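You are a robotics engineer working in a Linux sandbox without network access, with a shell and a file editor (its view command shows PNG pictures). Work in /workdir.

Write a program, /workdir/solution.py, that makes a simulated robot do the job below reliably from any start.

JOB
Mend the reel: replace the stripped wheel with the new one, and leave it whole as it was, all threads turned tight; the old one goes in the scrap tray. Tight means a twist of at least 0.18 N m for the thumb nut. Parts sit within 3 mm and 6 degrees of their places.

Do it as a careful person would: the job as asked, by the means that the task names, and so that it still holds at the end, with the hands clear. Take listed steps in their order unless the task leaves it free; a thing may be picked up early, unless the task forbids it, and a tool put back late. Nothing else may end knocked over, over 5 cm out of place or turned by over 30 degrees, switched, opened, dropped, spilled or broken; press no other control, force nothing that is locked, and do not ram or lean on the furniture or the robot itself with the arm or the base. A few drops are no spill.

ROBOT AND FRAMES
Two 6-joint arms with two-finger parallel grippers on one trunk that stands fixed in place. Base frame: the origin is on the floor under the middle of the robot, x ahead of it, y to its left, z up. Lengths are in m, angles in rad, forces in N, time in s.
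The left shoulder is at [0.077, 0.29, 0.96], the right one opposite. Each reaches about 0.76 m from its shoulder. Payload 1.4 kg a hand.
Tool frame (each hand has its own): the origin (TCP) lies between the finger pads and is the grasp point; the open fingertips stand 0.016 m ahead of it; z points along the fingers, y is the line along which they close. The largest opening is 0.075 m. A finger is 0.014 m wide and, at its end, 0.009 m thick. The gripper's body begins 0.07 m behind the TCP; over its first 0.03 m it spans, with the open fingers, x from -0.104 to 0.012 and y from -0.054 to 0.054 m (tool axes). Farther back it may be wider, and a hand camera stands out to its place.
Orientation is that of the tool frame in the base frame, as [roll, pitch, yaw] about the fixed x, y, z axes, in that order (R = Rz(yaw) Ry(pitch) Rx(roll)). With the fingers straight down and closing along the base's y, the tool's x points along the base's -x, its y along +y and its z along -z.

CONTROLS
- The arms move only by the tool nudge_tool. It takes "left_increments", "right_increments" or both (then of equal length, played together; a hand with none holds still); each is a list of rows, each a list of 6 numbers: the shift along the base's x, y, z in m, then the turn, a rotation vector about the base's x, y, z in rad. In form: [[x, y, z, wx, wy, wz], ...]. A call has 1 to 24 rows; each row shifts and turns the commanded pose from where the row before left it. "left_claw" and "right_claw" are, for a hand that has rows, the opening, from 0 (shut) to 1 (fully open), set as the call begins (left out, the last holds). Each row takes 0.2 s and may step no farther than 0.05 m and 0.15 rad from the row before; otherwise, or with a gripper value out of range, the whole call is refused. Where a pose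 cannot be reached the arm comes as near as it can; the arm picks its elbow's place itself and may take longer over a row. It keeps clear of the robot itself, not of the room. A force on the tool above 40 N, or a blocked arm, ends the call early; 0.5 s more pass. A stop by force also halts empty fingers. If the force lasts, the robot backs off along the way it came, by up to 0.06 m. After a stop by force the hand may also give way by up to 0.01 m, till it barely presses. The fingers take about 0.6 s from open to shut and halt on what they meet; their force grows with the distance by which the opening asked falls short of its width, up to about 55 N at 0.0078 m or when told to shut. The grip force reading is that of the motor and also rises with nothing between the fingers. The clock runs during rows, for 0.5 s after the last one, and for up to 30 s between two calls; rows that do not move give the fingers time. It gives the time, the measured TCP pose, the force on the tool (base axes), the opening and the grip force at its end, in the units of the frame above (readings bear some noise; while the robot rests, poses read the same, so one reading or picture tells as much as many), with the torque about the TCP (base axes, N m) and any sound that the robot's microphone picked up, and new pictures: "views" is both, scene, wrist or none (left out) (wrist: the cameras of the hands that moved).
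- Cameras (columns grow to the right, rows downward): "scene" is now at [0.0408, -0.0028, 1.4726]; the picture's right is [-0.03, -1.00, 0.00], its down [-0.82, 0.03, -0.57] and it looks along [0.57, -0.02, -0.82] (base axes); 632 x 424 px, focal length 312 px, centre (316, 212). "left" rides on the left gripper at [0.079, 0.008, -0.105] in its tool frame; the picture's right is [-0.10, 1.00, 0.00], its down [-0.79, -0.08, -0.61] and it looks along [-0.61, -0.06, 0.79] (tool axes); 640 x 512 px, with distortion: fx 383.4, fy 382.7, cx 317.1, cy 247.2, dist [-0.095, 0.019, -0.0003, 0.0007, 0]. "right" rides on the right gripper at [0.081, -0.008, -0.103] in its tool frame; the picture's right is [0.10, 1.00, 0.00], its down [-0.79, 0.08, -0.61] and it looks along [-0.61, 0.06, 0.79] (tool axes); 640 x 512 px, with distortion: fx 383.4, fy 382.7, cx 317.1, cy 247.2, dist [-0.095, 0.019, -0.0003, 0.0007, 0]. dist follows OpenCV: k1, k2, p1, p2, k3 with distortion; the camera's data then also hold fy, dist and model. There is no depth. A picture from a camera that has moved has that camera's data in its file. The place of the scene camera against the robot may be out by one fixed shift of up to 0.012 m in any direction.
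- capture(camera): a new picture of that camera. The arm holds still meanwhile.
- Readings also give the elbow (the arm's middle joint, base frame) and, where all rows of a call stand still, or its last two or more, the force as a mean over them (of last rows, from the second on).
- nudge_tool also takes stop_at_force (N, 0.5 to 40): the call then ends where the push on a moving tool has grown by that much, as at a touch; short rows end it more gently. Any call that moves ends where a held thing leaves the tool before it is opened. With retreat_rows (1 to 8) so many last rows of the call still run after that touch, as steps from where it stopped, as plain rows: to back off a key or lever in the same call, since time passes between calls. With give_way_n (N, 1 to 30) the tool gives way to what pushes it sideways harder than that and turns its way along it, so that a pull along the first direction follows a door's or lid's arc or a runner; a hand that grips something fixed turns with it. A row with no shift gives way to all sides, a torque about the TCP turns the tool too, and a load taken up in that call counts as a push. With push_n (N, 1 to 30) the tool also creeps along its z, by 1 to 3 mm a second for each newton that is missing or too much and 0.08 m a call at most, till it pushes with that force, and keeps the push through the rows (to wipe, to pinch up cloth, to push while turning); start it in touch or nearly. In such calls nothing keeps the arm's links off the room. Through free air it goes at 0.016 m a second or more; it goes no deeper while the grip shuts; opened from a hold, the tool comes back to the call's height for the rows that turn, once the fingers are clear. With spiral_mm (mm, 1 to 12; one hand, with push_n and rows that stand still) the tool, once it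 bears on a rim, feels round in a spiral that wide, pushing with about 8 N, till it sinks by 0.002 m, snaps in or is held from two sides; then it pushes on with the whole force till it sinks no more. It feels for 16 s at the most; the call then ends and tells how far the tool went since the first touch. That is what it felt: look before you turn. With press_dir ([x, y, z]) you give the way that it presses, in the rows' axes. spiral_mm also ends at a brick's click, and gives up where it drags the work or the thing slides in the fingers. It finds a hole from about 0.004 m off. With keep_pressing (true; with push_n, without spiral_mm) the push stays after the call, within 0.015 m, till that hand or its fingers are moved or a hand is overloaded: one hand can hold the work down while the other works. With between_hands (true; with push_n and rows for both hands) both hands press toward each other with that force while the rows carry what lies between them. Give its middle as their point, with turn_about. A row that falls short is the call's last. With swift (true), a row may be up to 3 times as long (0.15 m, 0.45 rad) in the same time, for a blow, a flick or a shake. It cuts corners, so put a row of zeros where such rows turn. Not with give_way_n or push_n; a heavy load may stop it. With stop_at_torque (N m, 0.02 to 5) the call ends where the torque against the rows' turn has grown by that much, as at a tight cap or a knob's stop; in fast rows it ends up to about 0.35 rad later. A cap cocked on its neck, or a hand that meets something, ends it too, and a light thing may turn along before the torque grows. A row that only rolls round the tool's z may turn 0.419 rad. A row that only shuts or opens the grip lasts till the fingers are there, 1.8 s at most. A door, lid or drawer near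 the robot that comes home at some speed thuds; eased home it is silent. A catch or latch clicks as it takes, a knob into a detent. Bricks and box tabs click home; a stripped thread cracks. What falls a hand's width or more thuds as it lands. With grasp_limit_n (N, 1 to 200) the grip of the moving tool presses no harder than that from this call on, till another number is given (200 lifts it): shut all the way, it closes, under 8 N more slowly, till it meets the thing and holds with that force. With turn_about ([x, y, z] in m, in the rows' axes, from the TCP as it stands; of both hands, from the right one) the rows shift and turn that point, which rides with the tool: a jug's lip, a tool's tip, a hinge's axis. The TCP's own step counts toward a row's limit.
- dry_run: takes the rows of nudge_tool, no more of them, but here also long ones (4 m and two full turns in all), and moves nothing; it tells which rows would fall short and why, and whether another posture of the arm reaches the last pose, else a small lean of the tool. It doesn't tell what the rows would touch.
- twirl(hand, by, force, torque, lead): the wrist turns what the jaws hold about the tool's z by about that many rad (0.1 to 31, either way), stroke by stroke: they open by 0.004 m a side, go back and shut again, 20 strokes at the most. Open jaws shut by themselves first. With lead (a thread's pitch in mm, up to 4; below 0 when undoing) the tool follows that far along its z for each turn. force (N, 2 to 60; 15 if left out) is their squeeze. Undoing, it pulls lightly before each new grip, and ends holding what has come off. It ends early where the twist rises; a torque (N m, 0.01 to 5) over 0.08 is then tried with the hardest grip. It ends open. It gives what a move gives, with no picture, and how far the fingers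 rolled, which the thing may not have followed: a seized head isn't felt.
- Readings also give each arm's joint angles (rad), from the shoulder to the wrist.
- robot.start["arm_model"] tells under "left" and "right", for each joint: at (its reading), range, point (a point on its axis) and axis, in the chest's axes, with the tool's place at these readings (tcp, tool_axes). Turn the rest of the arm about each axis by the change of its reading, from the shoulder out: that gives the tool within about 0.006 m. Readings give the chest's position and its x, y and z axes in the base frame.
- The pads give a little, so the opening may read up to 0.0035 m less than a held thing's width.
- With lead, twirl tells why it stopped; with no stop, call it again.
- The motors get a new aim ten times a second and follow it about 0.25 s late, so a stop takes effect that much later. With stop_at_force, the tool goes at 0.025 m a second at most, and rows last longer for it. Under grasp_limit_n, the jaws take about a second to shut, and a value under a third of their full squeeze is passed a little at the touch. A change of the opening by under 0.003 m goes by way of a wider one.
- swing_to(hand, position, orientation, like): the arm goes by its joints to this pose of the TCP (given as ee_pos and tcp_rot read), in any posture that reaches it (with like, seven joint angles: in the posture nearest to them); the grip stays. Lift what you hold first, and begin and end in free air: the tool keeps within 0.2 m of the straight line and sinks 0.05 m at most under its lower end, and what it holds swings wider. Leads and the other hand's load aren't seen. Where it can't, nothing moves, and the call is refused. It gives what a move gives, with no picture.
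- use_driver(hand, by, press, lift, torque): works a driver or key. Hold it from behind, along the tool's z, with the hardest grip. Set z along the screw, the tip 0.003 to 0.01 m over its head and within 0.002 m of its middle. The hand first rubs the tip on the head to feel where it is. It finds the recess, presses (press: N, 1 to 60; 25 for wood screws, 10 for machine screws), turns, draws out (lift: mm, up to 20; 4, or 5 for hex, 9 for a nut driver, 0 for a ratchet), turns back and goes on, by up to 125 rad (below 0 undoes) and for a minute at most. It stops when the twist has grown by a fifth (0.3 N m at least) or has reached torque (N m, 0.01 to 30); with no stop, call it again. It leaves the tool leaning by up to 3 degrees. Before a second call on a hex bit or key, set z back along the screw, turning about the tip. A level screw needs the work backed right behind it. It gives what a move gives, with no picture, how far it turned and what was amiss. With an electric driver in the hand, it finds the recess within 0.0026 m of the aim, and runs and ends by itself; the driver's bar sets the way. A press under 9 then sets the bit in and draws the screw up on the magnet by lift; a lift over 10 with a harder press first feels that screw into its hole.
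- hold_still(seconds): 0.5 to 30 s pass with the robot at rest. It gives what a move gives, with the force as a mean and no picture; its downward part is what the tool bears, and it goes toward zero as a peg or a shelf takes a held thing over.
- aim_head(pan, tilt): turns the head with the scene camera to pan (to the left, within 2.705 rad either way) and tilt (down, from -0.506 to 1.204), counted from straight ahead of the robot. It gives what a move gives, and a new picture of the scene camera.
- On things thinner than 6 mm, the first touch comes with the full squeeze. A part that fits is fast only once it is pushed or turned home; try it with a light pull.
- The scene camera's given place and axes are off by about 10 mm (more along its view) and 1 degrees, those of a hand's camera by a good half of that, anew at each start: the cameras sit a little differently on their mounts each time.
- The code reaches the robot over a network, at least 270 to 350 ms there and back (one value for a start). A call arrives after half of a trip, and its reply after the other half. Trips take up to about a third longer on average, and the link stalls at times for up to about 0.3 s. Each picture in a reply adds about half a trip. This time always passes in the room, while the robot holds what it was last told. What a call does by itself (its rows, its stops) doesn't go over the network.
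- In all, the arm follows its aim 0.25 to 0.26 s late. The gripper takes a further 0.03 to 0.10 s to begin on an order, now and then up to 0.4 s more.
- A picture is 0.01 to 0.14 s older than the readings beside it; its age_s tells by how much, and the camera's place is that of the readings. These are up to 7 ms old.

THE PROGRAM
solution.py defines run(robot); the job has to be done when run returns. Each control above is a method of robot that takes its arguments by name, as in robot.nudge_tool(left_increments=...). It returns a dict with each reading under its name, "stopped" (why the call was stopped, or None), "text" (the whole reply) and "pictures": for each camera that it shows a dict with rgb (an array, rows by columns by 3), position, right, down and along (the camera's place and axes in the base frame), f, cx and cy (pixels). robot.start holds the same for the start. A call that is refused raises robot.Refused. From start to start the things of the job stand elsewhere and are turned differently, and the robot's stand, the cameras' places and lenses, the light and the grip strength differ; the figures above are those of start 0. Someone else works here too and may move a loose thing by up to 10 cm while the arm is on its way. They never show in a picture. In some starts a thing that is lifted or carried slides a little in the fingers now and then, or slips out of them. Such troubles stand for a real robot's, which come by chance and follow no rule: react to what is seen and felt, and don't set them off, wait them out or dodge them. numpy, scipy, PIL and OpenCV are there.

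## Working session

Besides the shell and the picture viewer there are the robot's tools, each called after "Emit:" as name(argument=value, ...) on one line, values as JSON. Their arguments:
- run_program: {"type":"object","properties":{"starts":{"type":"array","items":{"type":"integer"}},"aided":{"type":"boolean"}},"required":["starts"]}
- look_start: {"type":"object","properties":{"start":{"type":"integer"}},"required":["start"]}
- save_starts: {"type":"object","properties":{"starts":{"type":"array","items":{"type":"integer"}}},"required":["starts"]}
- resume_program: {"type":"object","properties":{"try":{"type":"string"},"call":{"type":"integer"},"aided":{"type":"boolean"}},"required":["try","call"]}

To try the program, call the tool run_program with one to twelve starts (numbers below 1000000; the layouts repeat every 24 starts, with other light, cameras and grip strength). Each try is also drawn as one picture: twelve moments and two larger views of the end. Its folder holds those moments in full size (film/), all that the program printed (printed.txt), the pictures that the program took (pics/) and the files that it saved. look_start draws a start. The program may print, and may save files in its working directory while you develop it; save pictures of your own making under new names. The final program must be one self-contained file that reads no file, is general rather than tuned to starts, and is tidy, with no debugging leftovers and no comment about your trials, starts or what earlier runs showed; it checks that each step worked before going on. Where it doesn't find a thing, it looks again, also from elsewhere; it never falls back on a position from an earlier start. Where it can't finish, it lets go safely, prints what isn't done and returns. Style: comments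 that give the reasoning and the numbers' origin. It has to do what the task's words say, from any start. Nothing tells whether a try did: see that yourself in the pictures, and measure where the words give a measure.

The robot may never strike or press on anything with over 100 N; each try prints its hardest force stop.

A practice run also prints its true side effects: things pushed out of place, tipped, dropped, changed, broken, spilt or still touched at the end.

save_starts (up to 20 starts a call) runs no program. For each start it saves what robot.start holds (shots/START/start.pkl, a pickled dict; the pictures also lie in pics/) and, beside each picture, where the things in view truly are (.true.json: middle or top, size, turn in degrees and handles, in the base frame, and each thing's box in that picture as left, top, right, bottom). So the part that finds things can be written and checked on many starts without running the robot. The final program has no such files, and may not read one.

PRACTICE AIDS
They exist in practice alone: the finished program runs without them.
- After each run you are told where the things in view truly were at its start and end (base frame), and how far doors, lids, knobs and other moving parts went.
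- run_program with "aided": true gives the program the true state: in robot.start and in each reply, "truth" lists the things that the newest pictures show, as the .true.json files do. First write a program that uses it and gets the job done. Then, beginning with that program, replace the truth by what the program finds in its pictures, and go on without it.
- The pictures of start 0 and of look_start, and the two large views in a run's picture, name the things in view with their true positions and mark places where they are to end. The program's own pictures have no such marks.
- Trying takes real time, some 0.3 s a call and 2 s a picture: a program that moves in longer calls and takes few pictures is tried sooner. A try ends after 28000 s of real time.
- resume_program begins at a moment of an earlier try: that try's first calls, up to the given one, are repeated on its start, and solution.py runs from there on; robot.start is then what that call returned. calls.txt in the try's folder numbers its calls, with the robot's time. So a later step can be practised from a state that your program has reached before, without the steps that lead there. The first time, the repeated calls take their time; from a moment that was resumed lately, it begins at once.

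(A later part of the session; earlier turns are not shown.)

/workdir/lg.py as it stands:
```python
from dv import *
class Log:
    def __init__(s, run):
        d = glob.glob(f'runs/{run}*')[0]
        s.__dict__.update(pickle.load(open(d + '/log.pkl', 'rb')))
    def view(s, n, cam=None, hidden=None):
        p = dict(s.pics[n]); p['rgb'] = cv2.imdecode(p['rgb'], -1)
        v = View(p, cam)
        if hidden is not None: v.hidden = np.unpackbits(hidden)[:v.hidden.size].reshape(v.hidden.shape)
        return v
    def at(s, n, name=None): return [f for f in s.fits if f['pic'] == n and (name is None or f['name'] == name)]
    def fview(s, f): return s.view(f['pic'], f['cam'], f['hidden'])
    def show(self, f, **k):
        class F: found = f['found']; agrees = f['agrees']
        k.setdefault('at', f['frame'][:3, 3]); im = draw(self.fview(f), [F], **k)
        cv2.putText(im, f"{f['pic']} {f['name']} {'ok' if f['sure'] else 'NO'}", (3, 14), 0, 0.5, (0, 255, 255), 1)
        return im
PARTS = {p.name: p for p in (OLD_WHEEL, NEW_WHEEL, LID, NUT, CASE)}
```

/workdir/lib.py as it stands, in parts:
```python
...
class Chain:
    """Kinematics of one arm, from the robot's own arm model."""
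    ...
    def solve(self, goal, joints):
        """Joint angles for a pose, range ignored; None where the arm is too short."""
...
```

View /workdir/o.png

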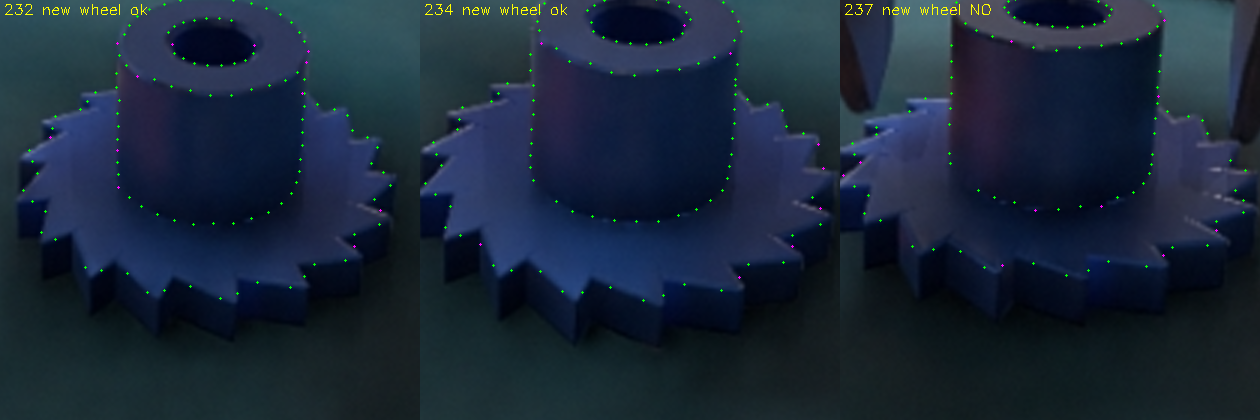

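```bash
cd /workdir && cat > t13.py <<'E'
from lg import *
import sys
L=Log(sys.argv[1]); a,b=map(int,sys.argv[2:4])
np.set_printoptions(precision=1,suppress=True,linewidth=250,floatmode='fixed',sign=' ')
f=lambda v:' '.join('%6.1f'%(x*1e3) for x in v)
for side,q0,aim,lash,qg,q,st,n,k,c in L.moves:
    if a<=c<=b:
        ch=Chain(L.start,side); cmd=ch.solve(aim,q)
        print(c,side[0],'%2d'%n,'F' if k.get('free',True) else 'c','want',f((qg-q0)[:4]),'| did',f((q-q0)[:4]),'| lead',f((cmd-q)[:4]),'| play',f(st[6:10]))
E
python t13.py 019_start0 424 500
```

```text
424 l  9 F want    0.2  -50.9  -29.5   79.5 | did    0.3  -46.8  -32.9   79.6 | lead   -0.3  -16.7   -7.1    5.7 | play    3.6   14.3    9.1    6.0
425 l 12 F want  242.4  214.7 -625.5  421.7 | did  243.6  215.9 -630.2  426.3 | lead    3.1   13.0   -5.8    3.0 | play    3.6   14.3    9.1    6.0
427 l  4 F want   -6.7  -13.4   81.2  -78.3 | did   -6.9   -8.0   67.7  -68.3 | lead   -3.6  -18.1   18.0  -13.0 | play    3.6   14.3    9.2    6.0
428 l  3 F want    2.1   -5.4   13.6  -10.0 | did    2.1   -3.2   18.6  -14.7 | lead   -2.1  -16.2    6.7   -3.9 | play    3.6   14.3    9.1    6.0
429 l  3 F want   -0.0   -1.8   -5.3    4.0 | did   -0.1    2.7  -23.1   19.5 | lead    0.1  -18.0    3.3   -4.2 | play    3.6   14.3    9.0    5.8
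430 l  3 F want    0.4   -4.9   18.1  -14.8 | did    0.4   -4.2   25.4  -19.7 | lead   -0.4  -15.6    5.4   -4.2 | play    3.6   14.3    8.9    5.8
432 l  3 F want   -0.9   -6.1    3.3   -3.9 | did   -1.3   -3.0    5.9   -5.9 | lead    1.2  -17.0    8.0   -5.4 | play    3.6   14.3    8.8    5.8
433 l  3 F want   -0.0   -3.0   -2.7    1.3 | did   -0.5   -2.3   -5.5    6.7 | lead    0.5  -15.5   -6.0    1.9 | play    3.6   14.3    8.8    5.7
434 l  3 F want    0.6   -0.7    2.9   -4.6 | did    0.2   -2.7   14.6  -16.0 | lead   -0.2  -12.8    0.5    1.7 | play    3.6   14.3    8.7    5.6
435 l  3 F want    1.2    2.3  -11.8   10.6 | did    0.8    2.4   -6.1    8.3 | lead   -0.8   14.2  -11.9    7.0 | play    3.6   14.3    8.8    5.6
437 l  3 F want    4.2    0.5   -6.7    3.9 | did    3.4    0.0  -13.0    9.2 | lead    4.0    0.5   -4.1    1.6 | play    3.6   14.3    8.8    5.6
438 l  3 F want    0.9    0.3    6.3   -5.3 | did    0.0   -0.9    2.4    0.0 | lead    4.4    0.7   12.4  -10.0 | play    3.6   14.3    8.8    5.7
439 l  3 F want    0.8    1.1    4.0   -4.7 | did    0.2   -0.9   14.2  -14.7 | lead    4.3   16.6    1.4    1.1 | play    3.6   14.2    8.7    5.6
440 l  3 F want   -0.8    2.8  -10.4    9.4 | did   -1.5    4.9  -24.5   19.5 | lead    1.5   13.2   -0.0    0.1 | play    3.6   14.3    8.6    5.5
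442 l  3 F want    0.1   -4.1   17.4  -13.0 | did    0.0   -3.0   14.4  -15.1 | lead    0.0  -14.4    9.3   -3.6 | play    3.6   14.3    8.6    5.5
443 l  3 F want   -0.5   -1.0    3.0    1.4 | did   -0.6    0.2    0.4   10.0 | lead    0.6  -16.9   12.7   -1.9 | play    3.6   14.3    8.4    5.3
444 l  3 F want    0.3   -1.5    2.6   -7.9 | did    0.2   -1.3    1.6   -7.7 | lead   -0.2  -14.6    9.2   -5.9 | play    3.6   14.3    8.4    5.3
446 l  3 c want   -0.6   12.3   -6.5   -0.2 | did   -1.2   11.9  -14.0    0.4 | lead    1.2   14.7   -0.8   -0.4 | play    3.6   14.3    8.4    5.3
447 l  3 c want    0.4    1.0   12.7   -6.8 | did   -0.2   -2.6    6.9   -7.7 | lead    0.2   18.4   14.3   -4.4 | play    3.6   14.3    8.4    5.3
448 l  3 c want    1.2    4.9   11.9   -6.5 | did    0.6   -0.5    1.0   -0.7 | lead   -0.6   20.1   19.3  -11.1 | play    3.6   14.3    8.4    5.3
449 l  3 F want   -0.2   -2.5  -13.2   14.9 | did   -0.2   -3.1  -20.9   15.6 | lead    0.3  -11.1   -8.9    9.1 | play    3.6   14.2    8.3    5.2
451 l  3 F want   -0.5  -10.4   20.2    2.1 | did   -1.0  -13.7   33.4   -1.9 | lead    1.0  -14.1    3.2    5.1 | play    3.6   14.2    8.1    5.0
452 l  3 F want    0.3    5.7   -1.1  -10.0 | did   -0.2    2.6   -3.6  -13.5 | lead    0.2   18.6   -9.6    0.0 | play    3.6   14.3    7.8    4.8
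453 l  3 F want    0.3    3.5    2.5    3.4 | did   -0.3    1.9    9.6    2.9 | lead    0.2   14.3    5.0    3.6 | play    3.6   14.3    7.7    4.6
454 l  3 F want    0.3    1.7   -7.2    0.5 | did   -0.2    8.3  -19.5    6.6 | lead    0.2    9.7    0.8   -4.5 | play    3.6   14.3    7.7    4.6
455 l  3 F want    0.7   -7.5   12.4   -6.1 | did    0.2   -4.8   15.0  -13.4 | lead   -0.2  -15.3    4.6    0.9 | play    3.6   14.3    7.6    4.5
457 l  3 F want    0.2    3.3  -13.3   16.1 | did   -0.0    3.2  -12.3   15.7 | lead    0.0   14.6   -8.2    4.8 | play    3.6   14.3    7.6    4.5
459 l  3 c want   -0.2    2.4   11.2  -14.5 | did   -0.5   -1.6   10.7  -16.7 | lead    0.5   18.9    8.1   -2.4 | play    3.6   14.3    7.6    4.5
460 l  3 c want    0.4    5.1    5.8   -4.1 | did    0.1   -0.2    1.2   -0.8 | lead   -0.1   20.2   12.2   -7.9 | play    3.6   14.3    7.6    4.5
461 l  3 c want    0.3    6.4    9.3   -9.3 | did   -0.0   -0.0   -0.3   -0.1 | lead    0.0   21.4   17.3  -13.7 | play    3.6   14.3    7.6    4.5
462 l  3 F want   -0.3   -2.1  -13.0   14.8 | did   -0.4    0.9  -18.4   21.1 | lead    0.3  -17.4   -2.8   -0.5 | play    3.6   14.3    7.6    4.5
464 l  3 F want    5.4   -0.4    7.9   -5.3 | did    4.8   -1.0    8.7  -10.2 | lead    3.8    2.0    5.7   -0.7 | play    3.6   14.3    7.6    4.4
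465 l  3 F want   -1.1    1.1   -1.2    4.4 | did   -1.8    2.7  -16.6   17.4 | lead    1.8   -1.0    3.6   -4.7 | play    3.6   14.3    7.6    4.4
466 l  3 F want   -0.8   -2.0   15.6  -12.5 | did   -1.6   -2.7    4.4   -5.4 | lead    1.6  -13.7   13.5   -7.8 | play    3.6   14.3    7.7    4.4
467 l  3 F want    3.9    0.5   11.4   -7.1 | did    3.3   -0.7   26.5  -17.8 | lead    4.0   15.2   -1.4    1.7 | play    3.6   14.2    7.6    4.4
469 l  3 F want   -0.4   -1.3  -10.2    7.2 | did   -0.6   -3.1   -5.9    6.7 | lead    0.6  -13.5   -9.8    4.5 | play    3.6   14.2    7.6    4.4
470 l  3 F want   -0.4    2.3   -4.4    0.6 | did   -0.6    3.7  -11.8    2.8 | lead    0.6   13.4   -2.7   -0.8 | play    3.6   14.2    7.6    4.4
471 l  3 F want   -0.6   -1.9    7.6   -1.8 | did   -0.8   -3.5    7.4   -5.2 | lead    0.9  -12.1    6.1   -1.1 | play    3.6   14.2    7.6    4.3
472 l  3 F want    0.7    1.9    0.3    2.9 | did    0.4    1.6    1.0   10.5 | lead   -0.4   14.1   -1.4   -1.1 | play    3.6   14.2    7.6    4.3
474 l  3 F want    0.9    1.4   -2.6   -5.7 | did    0.5    1.4    2.3  -14.2 | lead   -0.5   15.2  -12.6    2.3 | play    3.6   14.2    7.6    4.2
475 l  3 F want    0.4    0.1   -5.5    8.4 | did   -0.1    0.7  -14.0   12.3 | lead    0.1    1.0   -2.2    1.8 | play    3.6   14.2    7.6    4.2
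476 l  3 F want   -0.2   -1.2    9.0   -3.8 | did   -0.7   -4.4   25.1  -15.1 | lead    0.7    2.2   -3.6    3.9 | play    3.6   14.2    7.5    4.2
477 l  3 F want   -0.4    3.5  -16.4   11.3 | did   -0.9    2.0   -2.4    1.3 | lead    0.9   15.4  -16.1    9.9 | play    3.6   14.2    7.6    4.2
479 l  3 F want   -0.2   -1.2   -8.8    5.1 | did   -0.2   -0.5  -19.9   15.7 | lead    0.2  -15.1    0.2   -2.9 | play    3.6   14.1    7.5    4.2
480 l  3 F want    0.5   -0.7   11.4  -10.5 | did    0.5   -0.2    2.1   -4.6 | lead   -0.5    1.6   14.1   -8.4 | play    3.6   14.1    7.5    4.2
481 l  3 F want   -0.3   -0.7    9.6   -5.9 | did   -0.3   -1.2   12.9   -8.2 | lead    0.3    0.7    5.2   -2.5 | play    3.6   14.1    7.5    4.2
483 l  3 c want   -0.0    9.7   -2.3   -4.2 | did   -0.1    2.5   -2.3   -8.5 | lead    0.1   21.7   -7.7    0.2 | play    3.6   14.1    7.5    4.2
484 l  3 c want   -0.4    7.9    5.4   -2.0 | did   -0.5   -3.8   12.6   -8.5 | lead    0.5   26.6    0.4    2.3 | play    3.6   14.1    7.5    4.2
485 l  3 F want   -1.1   -2.3  -13.3   15.3 | did   -1.1    0.8  -11.9   16.4 | lead    1.0  -17.3   -5.7    1.0 | play    3.6   14.2    7.6    4.1
488 l  3 c want    0.8    9.3   -1.8   -2.4 | did    0.4    1.0   -0.7   -8.6 | lead   -0.4   23.0   -8.7    1.7 | play    3.6   14.2    7.6    4.1
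489 l  3 c want    1.0    9.7    3.5    0.9 | did    0.5    2.5    3.9   -0.9 | lead   -0.5   21.5    7.2    0.9 | play    3.6   14.2    7.6    4.1
490 l  3 c want    0.7    7.6    0.9   -0.2 | did    0.2    1.3   -2.4    2.0 | lead   -0.2   20.5   11.1   -2.0 | play    3.6   14.2    7.6    4.1
491 l  3 c want    0.1    7.3    7.5   -7.3 | did   -0.4    0.3   -0.3   -0.4 | lead    0.4   21.1   15.6  -11.1 | play    3.6   14.2    7.6    4.1
492 l  3 F want   -0.6   -2.2  -12.5   14.4 | did   -0.6    1.6  -27.3   26.2 | lead    0.6  -16.7   -0.1   -1.7 | play    3.6   14.1    7.6    4.1
494 l  3 F want    1.0    5.9    3.4   -0.3 | did    0.3   -0.8   15.3   -9.5 | lead   -0.3   18.3    0.3    6.9 | play    3.6   14.2    7.6    4.1
496 l  3 c want    0.3    2.1   12.0  -12.6 | did   -0.2    0.1   11.3   -8.9 | lead    0.2   16.2    8.3   -7.8 | play    3.6   14.2    7.6    4.1
497 l  3 c want    0.3    3.7    8.9  -13.6 | did   -0.2   -0.3    1.6   -1.0 | lead    0.2   18.3   14.9  -16.8 | play    3.6   14.2    7.6    4.1
498 l  3 c want    0.7    5.0   12.2  -18.7 | did    0.2   -1.4    3.0   -1.4 | lead   -0.2   20.8   16.7  -21.5 | play    3.6   14.2    7.6    4.1
499 l  3 F want   -0.3   -2.5  -15.7   17.8 | did   -0.3    2.8  -34.6   30.2 | lead    0.3  -16.5    1.0   -1.1 | play    3.6   14.1    7.5    4.1
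```

```bash
cd /workdir && ls && wc -l src/*.py ex/dev.py && cat src/a_geom.py src/b_vision.py
```

```text
D.pkl
ba1.py
build.sh
cal.py
cal2.py
cal3.py
camu.py
cs5.pkl
dv.py
ex
fing.pkl
fing.py
fing2.py
fr.pkl
fr.py
kin.py
lg.py
lib.py
lib_old.py
meas.py
mont.py
ms.py
o.png
o5.pkl
old
pics
rows.npy
runs
shots
sol_dev015.py
sol_dev018.py
solution.py
src
src_015
start0
t1.py
t10.py
t11.py
t12.py
t13.py
t14.py
t15.py
t16.py
t17.py
t2.py
t3.py
t4.py
t5.py
t6.py
t7.py
t8.py
t9.py
tab.py
v
v.png
  166 src/a_geom.py
  228 src/b_vision.py
  246 src/c_models.py
  293 src/d_arm.py
  130 src/e_bench.py
  595 src/f_job.py
   95 ex/dev.py
 1753 total
from functools import partial
from itertools import islice

import cv2
import numpy as np
from scipy import ndimage
from scipy.spatial.transform import Rotation

MM = 0.001
DEG = np.pi / 180
UP = np.array([0.0, 0.0, 1.0])
FINGERS_DOWN = np.diag([-1.0, 1.0, -1.0])


# ------------------------------------------------------------------------------ geometry

def turn(vector):
    return cv2.Rodrigues(np.asarray(vector, float))[0]


def turn_of(matrix):
    return Rotation.from_matrix(matrix).as_rotvec()


def pose(rotation=np.eye(3), place=(0, 0, 0)):
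    result = np.eye(4)
    result[:3, :3], result[:3, 3] = rotation, place
    return result


def inverse(frame):
    return pose(frame[:3, :3].T, -frame[:3, :3].T @ frame[:3, 3])


def carry(frame, points):
    return np.asarray(points, float) @ frame[:3, :3].T + frame[:3, 3]


def gap(goal, now):
    """Shift and turn (six numbers, outer axes) that lead from one pose to another."""
    return np.r_[goal[:3, 3] - now[:3, 3], turn_of(goal[:3, :3] @ now[:3, :3].T)]


def moved(frame, step):
    return pose(turn(step[3:]) @ frame[:3, :3], frame[:3, 3] + step[:3])


def unit(vectors):
    vectors = np.asarray(vectors, float)
    return vectors / np.maximum(np.linalg.norm(vectors, axis=-1, keepdims=True), 1e-12)


def squared_up(matrix):
    return Rotation.from_matrix(matrix).as_matrix()


def wrapped(angle):
    return (angle + np.pi) % (2 * np.pi) - np.pi


def heading(angle):
    return np.stack([np.cos(angle), np.sin(angle), np.zeros_like(angle)], -1)


def bearing(vector):
    return np.arctan2(vector[1], vector[0])


def upright(place, yaw=0.0):
    return pose(turn(yaw * UP), place)


def shifted(frame, shift):
    return pose(frame[:3, :3], frame[:3, 3] + shift)


def swung(frame, rotation, pivot):
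    """The frame, turned by a rotation vector about a point."""
    matrix = turn(rotation)
    return pose(matrix, pivot - matrix @ pivot) @ frame


def tilt_of(frame):
    return np.arccos(frame[2, 2].clip(-1, 1))


def levelled(frame):
    """The frame, stood upright by the shortest turn."""
    return pose(turn(unit(np.cross(frame[:3, 2], UP)) * tilt_of(frame)) @ frame[:3, :3], frame[:3, 3])


def spread(shifts, turns, axes=np.eye(3)):
    """Covariance of a pose, from one sigma along and about each of the axes."""
    both = np.kron(np.eye(2), axes)
    return both @ np.diag(np.r_[np.ones(3) * shifts, np.ones(3) * turns] ** 2) @ both.T


def circle(count):
    return heading(2 * np.pi * (np.arange(count) + 0.5) / count)


def cylinder(radius, low, high):
    return np.r_[radius * circle(24) + low * UP, radius * circle(24) + high * UP]


def box(xs, ys, zs):
    return np.array([[x, y, z] for x in xs for y in ys for z in zs], float)


def lattice(*halves_and_steps):
    axes = [step * np.arange(-round(half / step), round(half / step) + 1) for half, step in halves_and_steps]
    return np.stack(np.meshgrid(*axes, indexing="ij"), -1).reshape(-1, len(axes))


class Chain:
    """Kinematics of one arm, from the robot's own arm model."""

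    def __init__(self, start, side):
        model = start["arm_model"][side]
        self.used = [i for i, (low, high) in enumerate(model["range"]) if high > low]
        self.zero = np.array(model["at"])[self.used]
        self.low, self.high = np.array(model["range"])[self.used].T
        self.points = np.array(model["point"])[self.used] + start["chest position"]
        self.axes = unit(np.array(model["axis"])[self.used])
        self.tool = pose(squared_up(np.array(model["tool_axes"]).T),
                         np.add(model["tcp"], start["chest position"]))

    def forward(self, joints):
        """Tool pose, and the place and direction of every joint's axis."""
        frame, points, axes = np.eye(4), [], []
        for axis, point, angle in zip(self.axes, self.points, joints - self.zero):
            points.append(carry(frame, point))
            axes.append(frame[:3, :3] @ axis)
            rotation = turn(axis * angle)
            frame = frame @ pose(rotation, point - rotation @ point)
        return frame @ self.tool, np.array(points), np.array(axes)

    def tool_at(self, joints):
        return self.forward(joints)[0]

    def jacobian(self, joints):
        tool, points, axes = self.forward(joints)
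        return tool, np.hstack([np.cross(axes, tool[:3, 3] - points), axes]).T

    def solve(self, goal, joints):
        """Joint angles for a pose, range ignored; None where the arm is too short."""
        joints = np.array(joints, float)
        for _ in range(50):
            tool, jacobian = self.jacobian(joints)
            error = gap(goal, tool)
            if np.abs(error).max() < 1e-6:
                return joints
            step = np.linalg.solve(jacobian.T @ jacobian + 1e-6 * np.eye(6), jacobian.T @ error)
            joints += step * min(1.0, 0.3 / np.abs(step).max())
        return None

    def facing(self, joints, goal):
        """The same joints, with the last one rolled so that the tool faces much as it does at goal."""
        tool, _, axes = self.forward(joints)
        return joints + np.eye(6)[5] * (gap(goal, tool)[3:] @ axes[5])

    def slack(self, joints):
        """Angle left to the nearest end of any joint's range."""
        return -1.0 if joints is None else np.minimum(joints - self.low, self.high - joints).min()


# ------------------------------------------------------------------------------ pictures

class View:
    """A picture with its lens and the camera's pose (x right, y down, z along the view)."""

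    def __init__(self, picture, frame=None):
        self.rgb = np.asarray(picture["rgb"])[..., :3].astype(np.float32)
        self.tones = 16 * np.sqrt(self.rgb)  # spreads the darks, where the nut and fingers are
        self.height, self.width = self.rgb.shape[:2]
        self.lens = np.array([[picture["f"], 0, picture["cx"]],
                              [0, picture.get("fy", picture["f"]), picture["cy"]], [0, 0, 1.0]])
        self.distortion = np.array(picture.get("dist", np.zeros(5)), float)
        axes = np.array([picture["right"], picture["down"], picture["along"]]).T
        self.frame = pose(squared_up(axes), picture["position"]) if frame is None else frame
        self.hidden = np.zeros((self.height, self.width), np.uint8)

    @property
    def eye(self):
        return self.frame[:3, 3]

    def project(self, points):
        local = (np.asarray(points, float) - self.eye) @ self.frame[:3, :3]
        depth = np.maximum(local[..., 2], 1e-3)
        x, y = local[..., 0] / depth, local[..., 1] / depth
        k1, k2, p1, p2, k3 = self.distortion
        r2 = np.minimum(x * x + y * y, 2.0)  # the polynomial holds only near the picture
        bend = 1 + r2 * (k1 + r2 * (k2 + r2 * k3))
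        u = x * bend + 2 * p1 * x * y + p2 * (r2 + 2 * x * x)
        v = y * bend + 2 * p2 * x * y + p1 * (r2 + 2 * y * y)
        return np.stack([u * self.lens[0, 0] + self.lens[0, 2],
                         v * self.lens[1, 1] + self.lens[1, 2]], -1)

    def at(self, image, pixels):
        u, v = np.moveaxis(np.round(pixels.clip(0, [self.width - 1, self.height - 1])).astype(int), -1, 0)
        return image[v, u]

    def shows(self, pixels, border=3):
        inside = ((pixels >= border) & (pixels < np.array([self.width, self.height]) - border)).all(-1)
        return inside & (self.at(self.hidden, pixels) == 0)

    def mask_of(self, points, grow=0):
        """The pixels that the convex body with these corners covers."""
        mask = np.zeros_like(self.hidden)
        hull = cv2.convexHull(np.round(self.project(points).clip(-4000, 4000)).astype(np.int32))
        cv2.fillConvexPoly(mask, hull, 1)
        if grow:
            cv2.polylines(mask, [hull], True, 1, 2 * grow)
        return mask

    def share_of(self, colour, points):
        """The share of those points in sight that have a colour, and the share that is in sight."""
        pixels = self.project(points)
        seen = self.shows(pixels)
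        return (self.at(colour(self.rgb), pixels) & seen).sum() / max(seen.sum(), 1), seen.mean()


# The colours are ratios of channels, which hold through changes of exposure and a mild cast.

def channels(rgb):
    return np.moveaxis(rgb + 1, -1, 0)


def teal(rgb):
    red, green, blue = channels(rgb)
    return (green > 1.12 * red) & (blue > 1.12 * red) & (blue < 1.4 * green) & (green > 30)


def warm(rgb):
    red, green, blue = channels(rgb)
    return (red > 1.15 * green) & (red > 1.4 * blue) & (red > 60)


def orange(rgb):
    red, green, blue = channels(rgb)
    return warm(rgb) & (green - blue > 0.13 * (red - blue))


def scarlet(rgb):
    return warm(rgb) & ~orange(rgb)


def azure(rgb):
    red, green, blue = channels(rgb)
    return (blue > 1.4 * green) & (blue > 1.6 * red) | (blue > 235) & (blue > 1.3 * red)


def brown(rgb):
    red, green, blue = channels(rgb)
    return (red > 1.05 * green) & (red > 1.1 * blue) & (red < 1.7 * green) & (red < 225)


def pale(rgb):
    return (rgb.min(-1) > 115) & (rgb.min(-1) > 0.75 * rgb.max(-1))


def black(rgb):
    return (rgb.max(-1) < 125) & (rgb[..., 0] > 0.82 * rgb[..., 1]) & (rgb[..., 0] < 1.5 * rgb[..., 1] + 8)


# ------------------------------------------------------------------------------ fitting outlines

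class Edge:
    """Points along an edge of a model, in the model's own frame.

    along is the edge's direction. In a grey image, across points to the edge's darker side; in a
    colour image any change of colour counts. least is the weakest step, in levels per pixel, that
    passes for the edge, and scatter is how far in pixels a point may lie off by chance.
    """

    def __init__(self, points, along, across, image, least=3.0, scatter=0.4):
        self.points, self.along, self.across = points, along, across
        self.image, self.least, self.scatter = image, least, scatter

    def only(self, keep):
        return Edge(self.points[keep], self.along[keep], self.across[keep], self.image, self.least,
                    self.scatter)

    def in_picture(self, view, frame):
        pixels = view.project(carry(frame, self.points))
        tangent = view.project(carry(frame, self.points + 1e-4 * self.along)) - pixels
        side = view.project(carry(frame, self.points + 1e-4 * self.across)) - pixels
        normals = unit(tangent[:, ::-1] * [-1, 1])
        return pixels, normals * np.where((normals * side).sum(1) < 0, -1, 1)[:, None]

    def strength(self, step):
        return step if self.image.ndim == 2 else np.sqrt((step ** 2).mean(-1))

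    def search(self, view, frame, reach):
        """The strongest step across each point within reach pixels, to a fraction of a pixel."""
        pixels, normals = self.in_picture(view, frame)
        offsets = np.arange(-reach - 1, reach + 1.01, 0.25)
        places = (pixels[:, None] + offsets[:, None] * normals[:, None]).clip(-9, 4000).astype(np.float32)
        profile = cv2.remap(self.image, places, None, cv2.INTER_LINEAR, borderMode=cv2.BORDER_REPLICATE)
        step = self.strength(ndimage.gaussian_filter1d(profile[:, :-4] - profile[:, 4:], 1.5, axis=1))
        rows, best = np.arange(len(step)), step[:, 1:-1].argmax(1) + 1
        before, peak, after = (step[rows, best + k] for k in (-1, 0, 1))
        bow = np.minimum(before - 2 * peak + after, -1e-9)
        offset = offsets[best + 2] + 0.25 * (0.5 * (before - after) / bow).clip(-1, 1)
        found = pixels + offset[:, None] * normals
        visible = view.shows(pixels)
        good = visible & view.shows(found) & (peak > self.least) & (peak >= np.maximum(before, after))
        return found, normals, visible, good


def line_edge(start, end, across, count, image, **options):
    start, end = np.asarray(start, float), np.asarray(end, float)
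    share = 0.08 + 0.84 * (np.arange(count)[:, None] + 0.5) / count  # corners are rounded
    return Edge(start + share * (end - start), np.tile(unit(end - start), (count, 1)),
                np.tile(across, (count, 1)), image, **options)


def round_edge(radius, centre, count, image, darker_outside=True, **options):
    radial = circle(count)
    return Edge(radius * radial + centre, np.cross(UP, radial), radial if darker_outside else -radial,
                image, **options)


def joined(edges):
    first = edges[0]
    return Edge(*(np.concatenate([getattr(edge, name) for edge in edges])
                  for name in ("points", "along", "across")), first.image, first.least, first.scatter)


class Fit:
    """Pose of a model whose edges lie on the picture's edges.

    edges_at(frame) gives the edges that can be seen with the model at that pose. The pose may leave
    the guess as covariance allows, turning about pivot. The search narrows through reaches, and
    points that disagree with the rest lose their weight.
    """

    def __init__(self, view, edges_at, guess, covariance, reaches, start=None, pivot=None):
        pivot = guess[:3, 3] if pivot is None else pivot
        prior = np.linalg.inv(covariance)

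        def frame_of(y):
            return shifted(swung(guess, y[3:], pivot), y[:3])

        offset = np.eye(4) if start is None else start @ inverse(guess)
        x = np.r_[carry(offset, pivot) - pivot, turn_of(offset[:3, :3])]
        self.frame, self.covariance, self.count, self.share, self.strain = guess, covariance, 0, 0.0, 0.0
        self.found, self.agrees = np.zeros((0, 2)), np.zeros(0, bool)
        for reach in reaches:
            edges = [edge for edge in edges_at(frame_of(x)) if len(edge.points)]
            if not edges:
                return
            searches = [edge.search(view, frame_of(x), reach) for edge in edges]
            found, normals, visible, good = (np.concatenate(column) for column in zip(*searches))
            points = np.concatenate([edge.points for edge in edges])
            scatter = np.concatenate([np.full(len(edge.points), edge.scatter) for edge in edges])

            def misfit(y):
                return ((view.project(carry(frame_of(y), points)) - found) * normals).sum(1)

            slopes = np.stack([(misfit(x + 1e-6 * axis) - misfit(x)) / 1e-6 for axis in np.eye(6)], 1)
            for ease in (1.0, 0.6, 0.3, 0.2, 0.2):
                error = misfit(x)
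                weights = good / (1 + (error / np.maximum(ease * reach, scatter)) ** 2) ** 2
                # Neighbours on an edge err together: about four points tell as much as one.
                weights /= 4 * scatter ** 2
                stiffness = slopes.T @ (slopes * weights[:, None]) + prior
                x = x - np.linalg.solve(stiffness, slopes.T @ (weights * error) + prior @ x)
        agrees = good & (np.abs(misfit(x)) < 2.5 * scatter)
        self.frame, self.covariance = frame_of(x), np.linalg.inv(stiffness)
        self.count, self.share = int(agrees.sum()), agrees.sum() / max(visible.sum(), 1)
        self.strain = np.sqrt(x @ prior @ x)
        self.found, self.agrees = found[good], agrees[good]


def best_of(view, edges_at, frames, shifts, cap=6.0, blur=1.5):
    """That one of frames, moved by that one of shifts, at which the model's edges show best."""
    slopes, best = {}, (-np.inf, frames[0])
    for frame in frames:
        score = np.zeros(len(shifts))
        for edge in edges_at(frame):
            if id(edge.image) not in slopes:
                smooth = cv2.GaussianBlur(edge.image, (0, 0), blur)
                slopes[id(edge.image)] = np.stack([cv2.Sobel(smooth, cv2.CV_32F, *order) / -8
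                                                   for order in ((1, 0), (0, 1))], -1)
            normals = edge.in_picture(view, frame)[1].astype(np.float32)
            pixels = view.project(carry(frame, edge.points)[None] + shifts[:, None])
            step = np.einsum("sp...k,pk->sp...", view.at(slopes[id(edge.image)], pixels), normals)
            score += (edge.strength(step).clip(-cap, cap) * view.shows(pixels)).sum(1)
        if score.max() > best[0]:
            best = score.max(), shifted(frame, shifts[score.argmax()])
    return best[1]
```

```bash
cd /workdir && cat src/c_models.py
```

```text
# ------------------------------------------------------------------------------ the gripper

# Outline of the two fingers as the right hand's camera sees them (tool axes, jaws shut), triangulated
# from pictures at several openings, with the points to take on each stretch. The left hand is its
# mirror image.
FINGER_OUTLINES = (
    (1, np.array([[6.7, 25.9, -57.8], [6.3, 7.0, -11.8], [6.2, 2.45, 14.6], [5.95, 0.0, 15.65],
                  [-5.1, 0.0, 15.6], [-17.5, -0.15, 1.1], [-36.4, 1.35, -18.85]]) * MM,
     (12, 8, 1, 4, 4, 9)),
    (-1, np.array([[3.8, -25.1, -59.9], [6.0, -23.4, -49.6], [6.05, -7.5, -11.8], [5.85, -2.9, 14.85],
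                   [6.2, -0.2, 15.7], [-4.75, -0.05, 15.2], [-17.45, -0.1, 1.65],
                   [-35.5, -1.35, -18.15]]) * MM,
     (3, 12, 8, 1, 4, 4, 9)))
FULL_OPENING = 75 * MM
PINCH = np.array([0, 0, 9.5 * MM])  # where the pads take a part: 6.5 mm behind the fingertips


def finger_outlines(side, opening):
    mirror = [1, -1, 1] if side == "left" else [1, 1, 1]
    return [((corners + [0, sign * opening / 2, 0]) * mirror, counts)
            for sign, corners, counts in FINGER_OUTLINES]


def hand_points(opening):
    """Points on the outside of the fingers, the gripper's body, the wrist and the camera."""
    half = opening / 2
    return np.r_[box((-0.006, 0.007), (-half - 0.004, -half, half, half + 0.004), (0.016,)),
                 box((-0.017, 0.007), (-half - 0.008, -half, half, half + 0.008), (0.001,)),
                 box((-0.037, 0.007), (-half - 0.013, half + 0.013), (-0.02,)),
                 box((-0.104, -0.046, 0.012), (-0.06, 0, 0.06), (-0.065, -0.1, -0.16)),
                 box((0.06, 0.08, 0.1), (-0.025, 0, 0.025), (-0.09, -0.125))]


def grip_pose(point, yaw, lean):
    """The tool's pose with its pinch at a point and its fingers leaning toward the bearing yaw."""
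    rotation = turn(yaw * UP) @ turn([0, -lean, 0]) @ FINGERS_DOWN
    return pose(rotation, point - rotation @ PINCH)


def design_seat(side):
    """The hand camera's pose in the tool frame as drawn; each one really sits about 5 mm off."""
    sign = 1 if side == "left" else -1
    along, right = np.array([-0.6094, -0.0597 * sign, 0.7906]), np.array([-0.0975 * sign, 0.9952, 0])
    return pose(squared_up(np.array([right, np.cross(along, right), along]).T),
                [0.0795, 0.0078 * sign, -0.1046])


def find_seat(picture, side, opening):
    """Fits the dark fingers' outline; gives the camera's true pose in the tool frame, and the fit."""
    view = View(picture, design_seat(side))
    darkness = -view.tones.max(-1)
    edges = []
    for corners, counts in finger_outlines(side, opening):
        middle = corners[[1, -2]].mean(0)
        for start, end, count in zip(corners, corners[1:], counts):
            across = np.cross(end - start, start - view.eye)
            across *= np.sign(across @ (start - middle))
            edges.append(line_edge(start, end, unit(across), count, darkness, least=5, scatter=0.25))
    outline = joined(edges)
    shifts = lattice((15 * MM, 0.75 * MM), (15 * MM, 0.75 * MM), (22 * MM, 2 * MM)) @ view.frame[:3, :3].T
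    start = best_of(view, lambda frame: [outline.only(slice(None, None, 2))], [np.eye(4)], shifts, cap=5)
    fit = Fit(view, lambda frame: [outline], np.eye(4), spread(10 * MM, 0.8 * DEG), (6, 4, 2, 2), start,
              pivot=view.eye)
    return inverse(fit.frame) @ view.frame, fit


def hide_gripper(view, tool, side, opening):
    for corners, _ in finger_outlines(side, opening):
        root = corners[[0, -1]] + [[0, 0, -5 * MM], [-25 * MM, 0, -30 * MM]]
        pixels = view.project(carry(tool, np.r_[root[:1], corners, root[1:]]))
        outline = [np.round(pixels).astype(np.int32)]
        cv2.fillPoly(view.hidden, outline, 1)
        cv2.polylines(view.hidden, outline, True, 1, 5)
    view.hidden |= view.mask_of(carry(tool, box((-0.09, 0.012), (-0.07, 0.07), (-0.1, -0.055))), 3)


# ------------------------------------------------------------------------------ the reel's parts

class Part:
    """A round part, in a frame at the middle of its underside. Measures are given in mm.

    tubes (inner radius, outer radius, low, high) make up its bulk. rims (radius, height) and flanks
    (radius, low, high) are the edges that show, and face (radius, height) is a ring in its colour.
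    It is held at the height grip, where it is width wide, and belongs at the height seat in the jig.
    """

    def __init__(self, name, tubes, rims, flanks, colour=pale, face=(0, 0), grip=0, width=0, seat=0,
                 toothed=False):
        self.name, self.colour, self.toothed = name, colour, toothed
        self.tubes, self.rims, self.flanks = (np.array(rows) * MM for rows in (tubes, rims, flanks))
        self.face = face[0] * MM * circle(24) + face[1] * MM * UP
        self.grip, self.width, self.seat = grip * MM, width * MM, seat * MM
        self.radius, self.top = self.tubes[:, 1].max(), self.tubes[:, 3].max()
        self.hull = np.concatenate([cylinder(*tube[1:]) for tube in self.tubes])

    def covers(self, frame, points, eye, grow):
        """Which of the points the part, standing at frame, hides from the eye."""
        start = carry(inverse(frame), points)
        ray = carry(inverse(frame), eye) - start
        nearest = -(start[:, :2] * ray[:, :2]).sum(1) / np.maximum((ray[:, :2] ** 2).sum(1), 1e-12)
        covered = np.zeros(len(start), bool)
        for inner, outer, low, high in self.tubes:
            ends = np.sort([(level - start[:, 2]) / ray[:, 2] for level in (low - grow, high + grow)], 0)
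            enters, leaves = ends.clip(0.004, 1)  # a point does not hide itself
            first, least, last = (np.linalg.norm(start[:, :2] + share[:, None] * ray[:, :2], axis=1)
                                  for share in (enters, nearest.clip(enters, leaves), leaves))
            covered |= (leaves > enters) & (least < outer + grow) & (np.maximum(first, last) > inner - grow)
        return covered

    def edges(self, view, frame, others=(), teeth=True):
        eye = carry(inverse(frame), view.eye)
        options = dict(image=view.tones, least=2.5)
        edges = [round_edge(radius, height * UP, int(14 + radius / (0.7 * MM)), **options)
                 for radius, height in self.rims]
        for radius, low, high in self.flanks:
            for sign in (-1, 1):
                out = heading(bearing(eye) + sign * np.arccos(radius / max(np.hypot(*eye[:2]), radius)))
                edges.append(line_edge(radius * out + low * UP, radius * out + high * UP, out,
                                       int((high - low) / (2 * MM)), **options))
        if self.toothed and teeth:
            for angle in np.arange(TEETH) * TOOTH:
                tip, root, last_root = (radius * heading(angle + ahead) + DISC_TOP * UP for radius, ahead in
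                                        ((TIP_RADIUS, 0), (ROOT_RADIUS, 0), (ROOT_RADIUS, -TOOTH)))
                edges += [line_edge(last_root, tip, heading(angle), 2, **options),
                          line_edge(root, tip, heading(angle + np.pi / 2), 1, **options)]
        outline = joined(edges)
        points = carry(frame, outline.points)
        covered = self.covers(frame, points, view.eye, -0.8 * MM)
        return [uncovered(outline.only(~covered), frame, view, others)]

    def find(self, view, guess, covariance, others=(), pivot=None, starts=None):
        """Fits the part near a guess, after a search over three sigma of its place."""
        variances, axes = np.linalg.eigh(covariance[:3, :3])
        # Along the view a shift changes little in the picture, so it may be sought in longer steps.
        sight = unit(guess[:3, 3] - view.eye)
        steps = 0.7 * MM / np.maximum(np.linalg.norm(np.cross(axes.T, sight), axis=1), 0.2)
        halves = 3 * np.sqrt(variances)
        if np.prod(2 * halves / steps + 1) > 12000:
            halves[np.abs(axes.T @ sight).argmax() if variances[0] > 0.3 * variances[2] else 0] = 0
        start = best_of(view, lambda frame: self.edges(view, frame, others, teeth=False), starts or [guess],
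                        lattice(*zip(halves, steps)) @ axes.T, cap=5, blur=1.2)
        if self.toothed:
            phases = [start @ upright((0, 0, 0), angle) for angle in np.linspace(-0.45, 0.5, 20) * TOOTH]
            start = best_of(view, lambda frame: self.edges(view, frame, others), phases, np.zeros((1, 3)))
        fit = Fit(view, lambda frame: self.edges(view, frame, others), guess, covariance, (4, 3, 2, 1.5),
                  start, pivot)
        tint, in_sight = view.share_of(self.colour, carry(fit.frame, self.face))
        fit.sure = fit.count >= 20 and fit.share >= 0.45 and tint >= 0.4 and in_sight >= 0.2
        return fit


def uncovered(edge, frame, view, others):
    """What is left of an edge behind the other parts, given with their poses."""
    for part, place in others:
        edge = edge.only(~part.covers(place, carry(frame, edge.points), view.eye, 0.7 * MM))
    return edge


def taken_along(others, old, new):
    return [(part, new @ inverse(old) @ place) for part, place in others]


# All measures are from pictures of the parts from several sides, scaled by the lid's 80 mm. Heights
# in the jig count from the bench. Rims are a little less than the bulk, as their edges are broken.
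TEETH, TIP_RADIUS, ROOT_RADIUS, DISC_TOP = 18, 25.3 * MM, 20.9 * MM, 6.1 * MM
TOOTH = 2 * np.pi / TEETH
WHEEL_SHAPE = dict(tubes=[(5.3, 25, 0, 6.5), (5.3, 12, 6.5, 25.5)],
                   rims=[(11.57, 25.2), (5.76, 25.5), (11.9, 6.9)], flanks=[(11.85, 9, 23)],
                   face=(8.7, 25), grip=18, width=24, seat=18, toothed=True)
OLD_WHEEL = Part("stripped wheel", colour=brown, **WHEEL_SHAPE)
NEW_WHEEL = Part("new wheel", colour=azure, **WHEEL_SHAPE)
LID = Part("lid", tubes=[(5.3, 36.5, 0, 5), (5.3, 40, 5, 7.5), (5.3, 13.2, 7.5, 23)],
           rims=[(40.16, 7.43), (13.48, 9.3), (12.31, 23), (5.32, 22.9)], flanks=[(13.39, 10, 21)],
           face=(30, 8), grip=18.5, width=26, seat=39)
NUT = Part("thumb nut", tubes=[(4.1, 8, 0, 6), (4.1, 14, 6, 15)],
           rims=[(13.53, 14.2), (4.09, 15.2), (13.8, 6.4)], flanks=[(13.75, 7.5, 13.5)],
           colour=black, face=(9, 15), grip=12.5, width=28, seat=62)
CASE = Part("case", tubes=[(0, 40, 14, 18), (37, 40, 18, 44), (0, 5, 18, 62), (0, 4, 62, 76)],
            rims=[(40.05, 43.5), (3.3, 75.5)], flanks=[(5, 46, 61), (4, 63, 75)], face=(38.5, 44))
STUD_TOP = CASE.top
PITCH, THREAD = 1.25 * MM, 7.5 * MM  # the nut comes free of the thread that far above its seat


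# ------------------------------------------------------------------------------ plate and tray

class Slab:
    """A box of warm colour that stands on the bench; xs, ys and top are its extent in its frame."""

    def __init__(self, xs, ys, top, colour, taper=0):
        self.xs, self.ys, self.top, self.taper = np.array(xs) * MM, np.array(ys) * MM, top * MM, taper * MM
        self.colour = colour
        self.hull = box(self.xs, self.ys, (0, self.top))
        corners = self.hull[[0, 4, 6, 2]]
        self.sides = [(a, b, unit(np.cross(b - a, UP))) for a, b in zip(corners, np.roll(corners, -1, 0))]

    def outline(self, view, frame, image):
        """Its outline against the bench: the foot of the sides that face the eye, else their top."""
        eye = carry(inverse(frame), view.eye)
        rises = [self.top * UP if (eye - a) @ out < 0 else -self.taper * out for a, _, out in self.sides]
        return joined([line_edge(a + rise, b + rise, out, 16, image, least=8, scatter=1.0)
                       for (a, b, out), rise in zip(self.sides, rises)])

    def rim(self, image):
        return joined([line_edge(a + self.top * UP, b + self.top * UP, out, 24, image, least=8)
                       for a, b, out in self.sides])

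    def find(self, view, guess, covariance, pivot=None, others=(), yaws=(0,), step=2 * MM, reaches=(16, 10, 6, 3)):
        # Whatever is not bench counts for most, so that a white label does not break the outline.
        image = cv2.GaussianBlur(np.float32(35 * warm(view.rgb) + 65 * ~teal(view.rgb)), (0, 0), 1.0)

        def edges_at(frame):
            return [uncovered(self.outline(view, frame, image), frame, view, taken_along(others, guess, frame))]

        lever = 0 if pivot is None else np.linalg.norm(pivot - guess[:3, 3])
        half = 2.5 * (np.sqrt(covariance[:3, :3].trace() / 2) + lever * np.sqrt(covariance[3:, 3:].trace() / 3))
        half = np.clip(half, 3 * step, 25 * step)
        start = best_of(view, edges_at, [guess @ upright((0, 0, 0), yaw) for yaw in yaws],
                        lattice((half, step), (half, step), (0, step)), cap=10, blur=0.2 * reaches[0])
        return Fit(view, edges_at, guess, covariance, reaches, start, pivot)


# The jig's frame stands on the bench under the reel's post, with x toward the case's lug.
PLATE = Slab((-62, 72), (-70, 70), 13.5, orange)
TRAY = Slab((-60, 60), (-60, 60), 30, scarlet, taper=3)
TRAY_FLOOR, TRAY_INSIDE = 4 * MM, 56 * MM
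SCREWS = [np.array([x, y, 14.2]) * MM for x in (-54, 64) for y in (-62, 62)]
SCREW_RADIUS = 3.9 * MM
LUG = box((0.038, 0.066), (-0.028, 0.028), (0.014, 0.032))  # with the two blocks that flank it
BLOCKS = box((0.050, 0.054, 0.058), (-0.022, -0.019, 0.019, 0.022), (0.026,))


def find_plate(view, guess, covariance, pivot, others):
    """Fits the plate by its colour, then finely by the rim of its top and by its four screws."""
    rough = PLATE.find(view, guess, covariance, pivot, others,
                       yaws=np.array([0, -4, 4]) * DEG if covariance[5, 5] > (2 * DEG) ** 2 else (0,))
    red = np.ascontiguousarray(view.rgb[..., 0])  # in red the top outshines flanks, bench and screws
    screws = joined([round_edge(SCREW_RADIUS, centre, 12, red, darker_outside=False, least=8, scatter=0.3)
                     for centre in SCREWS])
    lug = view.mask_of(carry(rough.frame, LUG), 2)
    edges = [uncovered(edge.only(view.at(lug, edge.in_picture(view, rough.frame)[0]) == 0), rough.frame,
                       view, taken_along(others, guess, rough.frame)) for edge in (PLATE.rim(red), screws)]
    fit = Fit(view, lambda frame: edges, guess, covariance, (7, 4, 3, 2), rough.frame, pivot)
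    fit.sure = fit.count >= 25 and fit.share >= 0.75
    return fit
```

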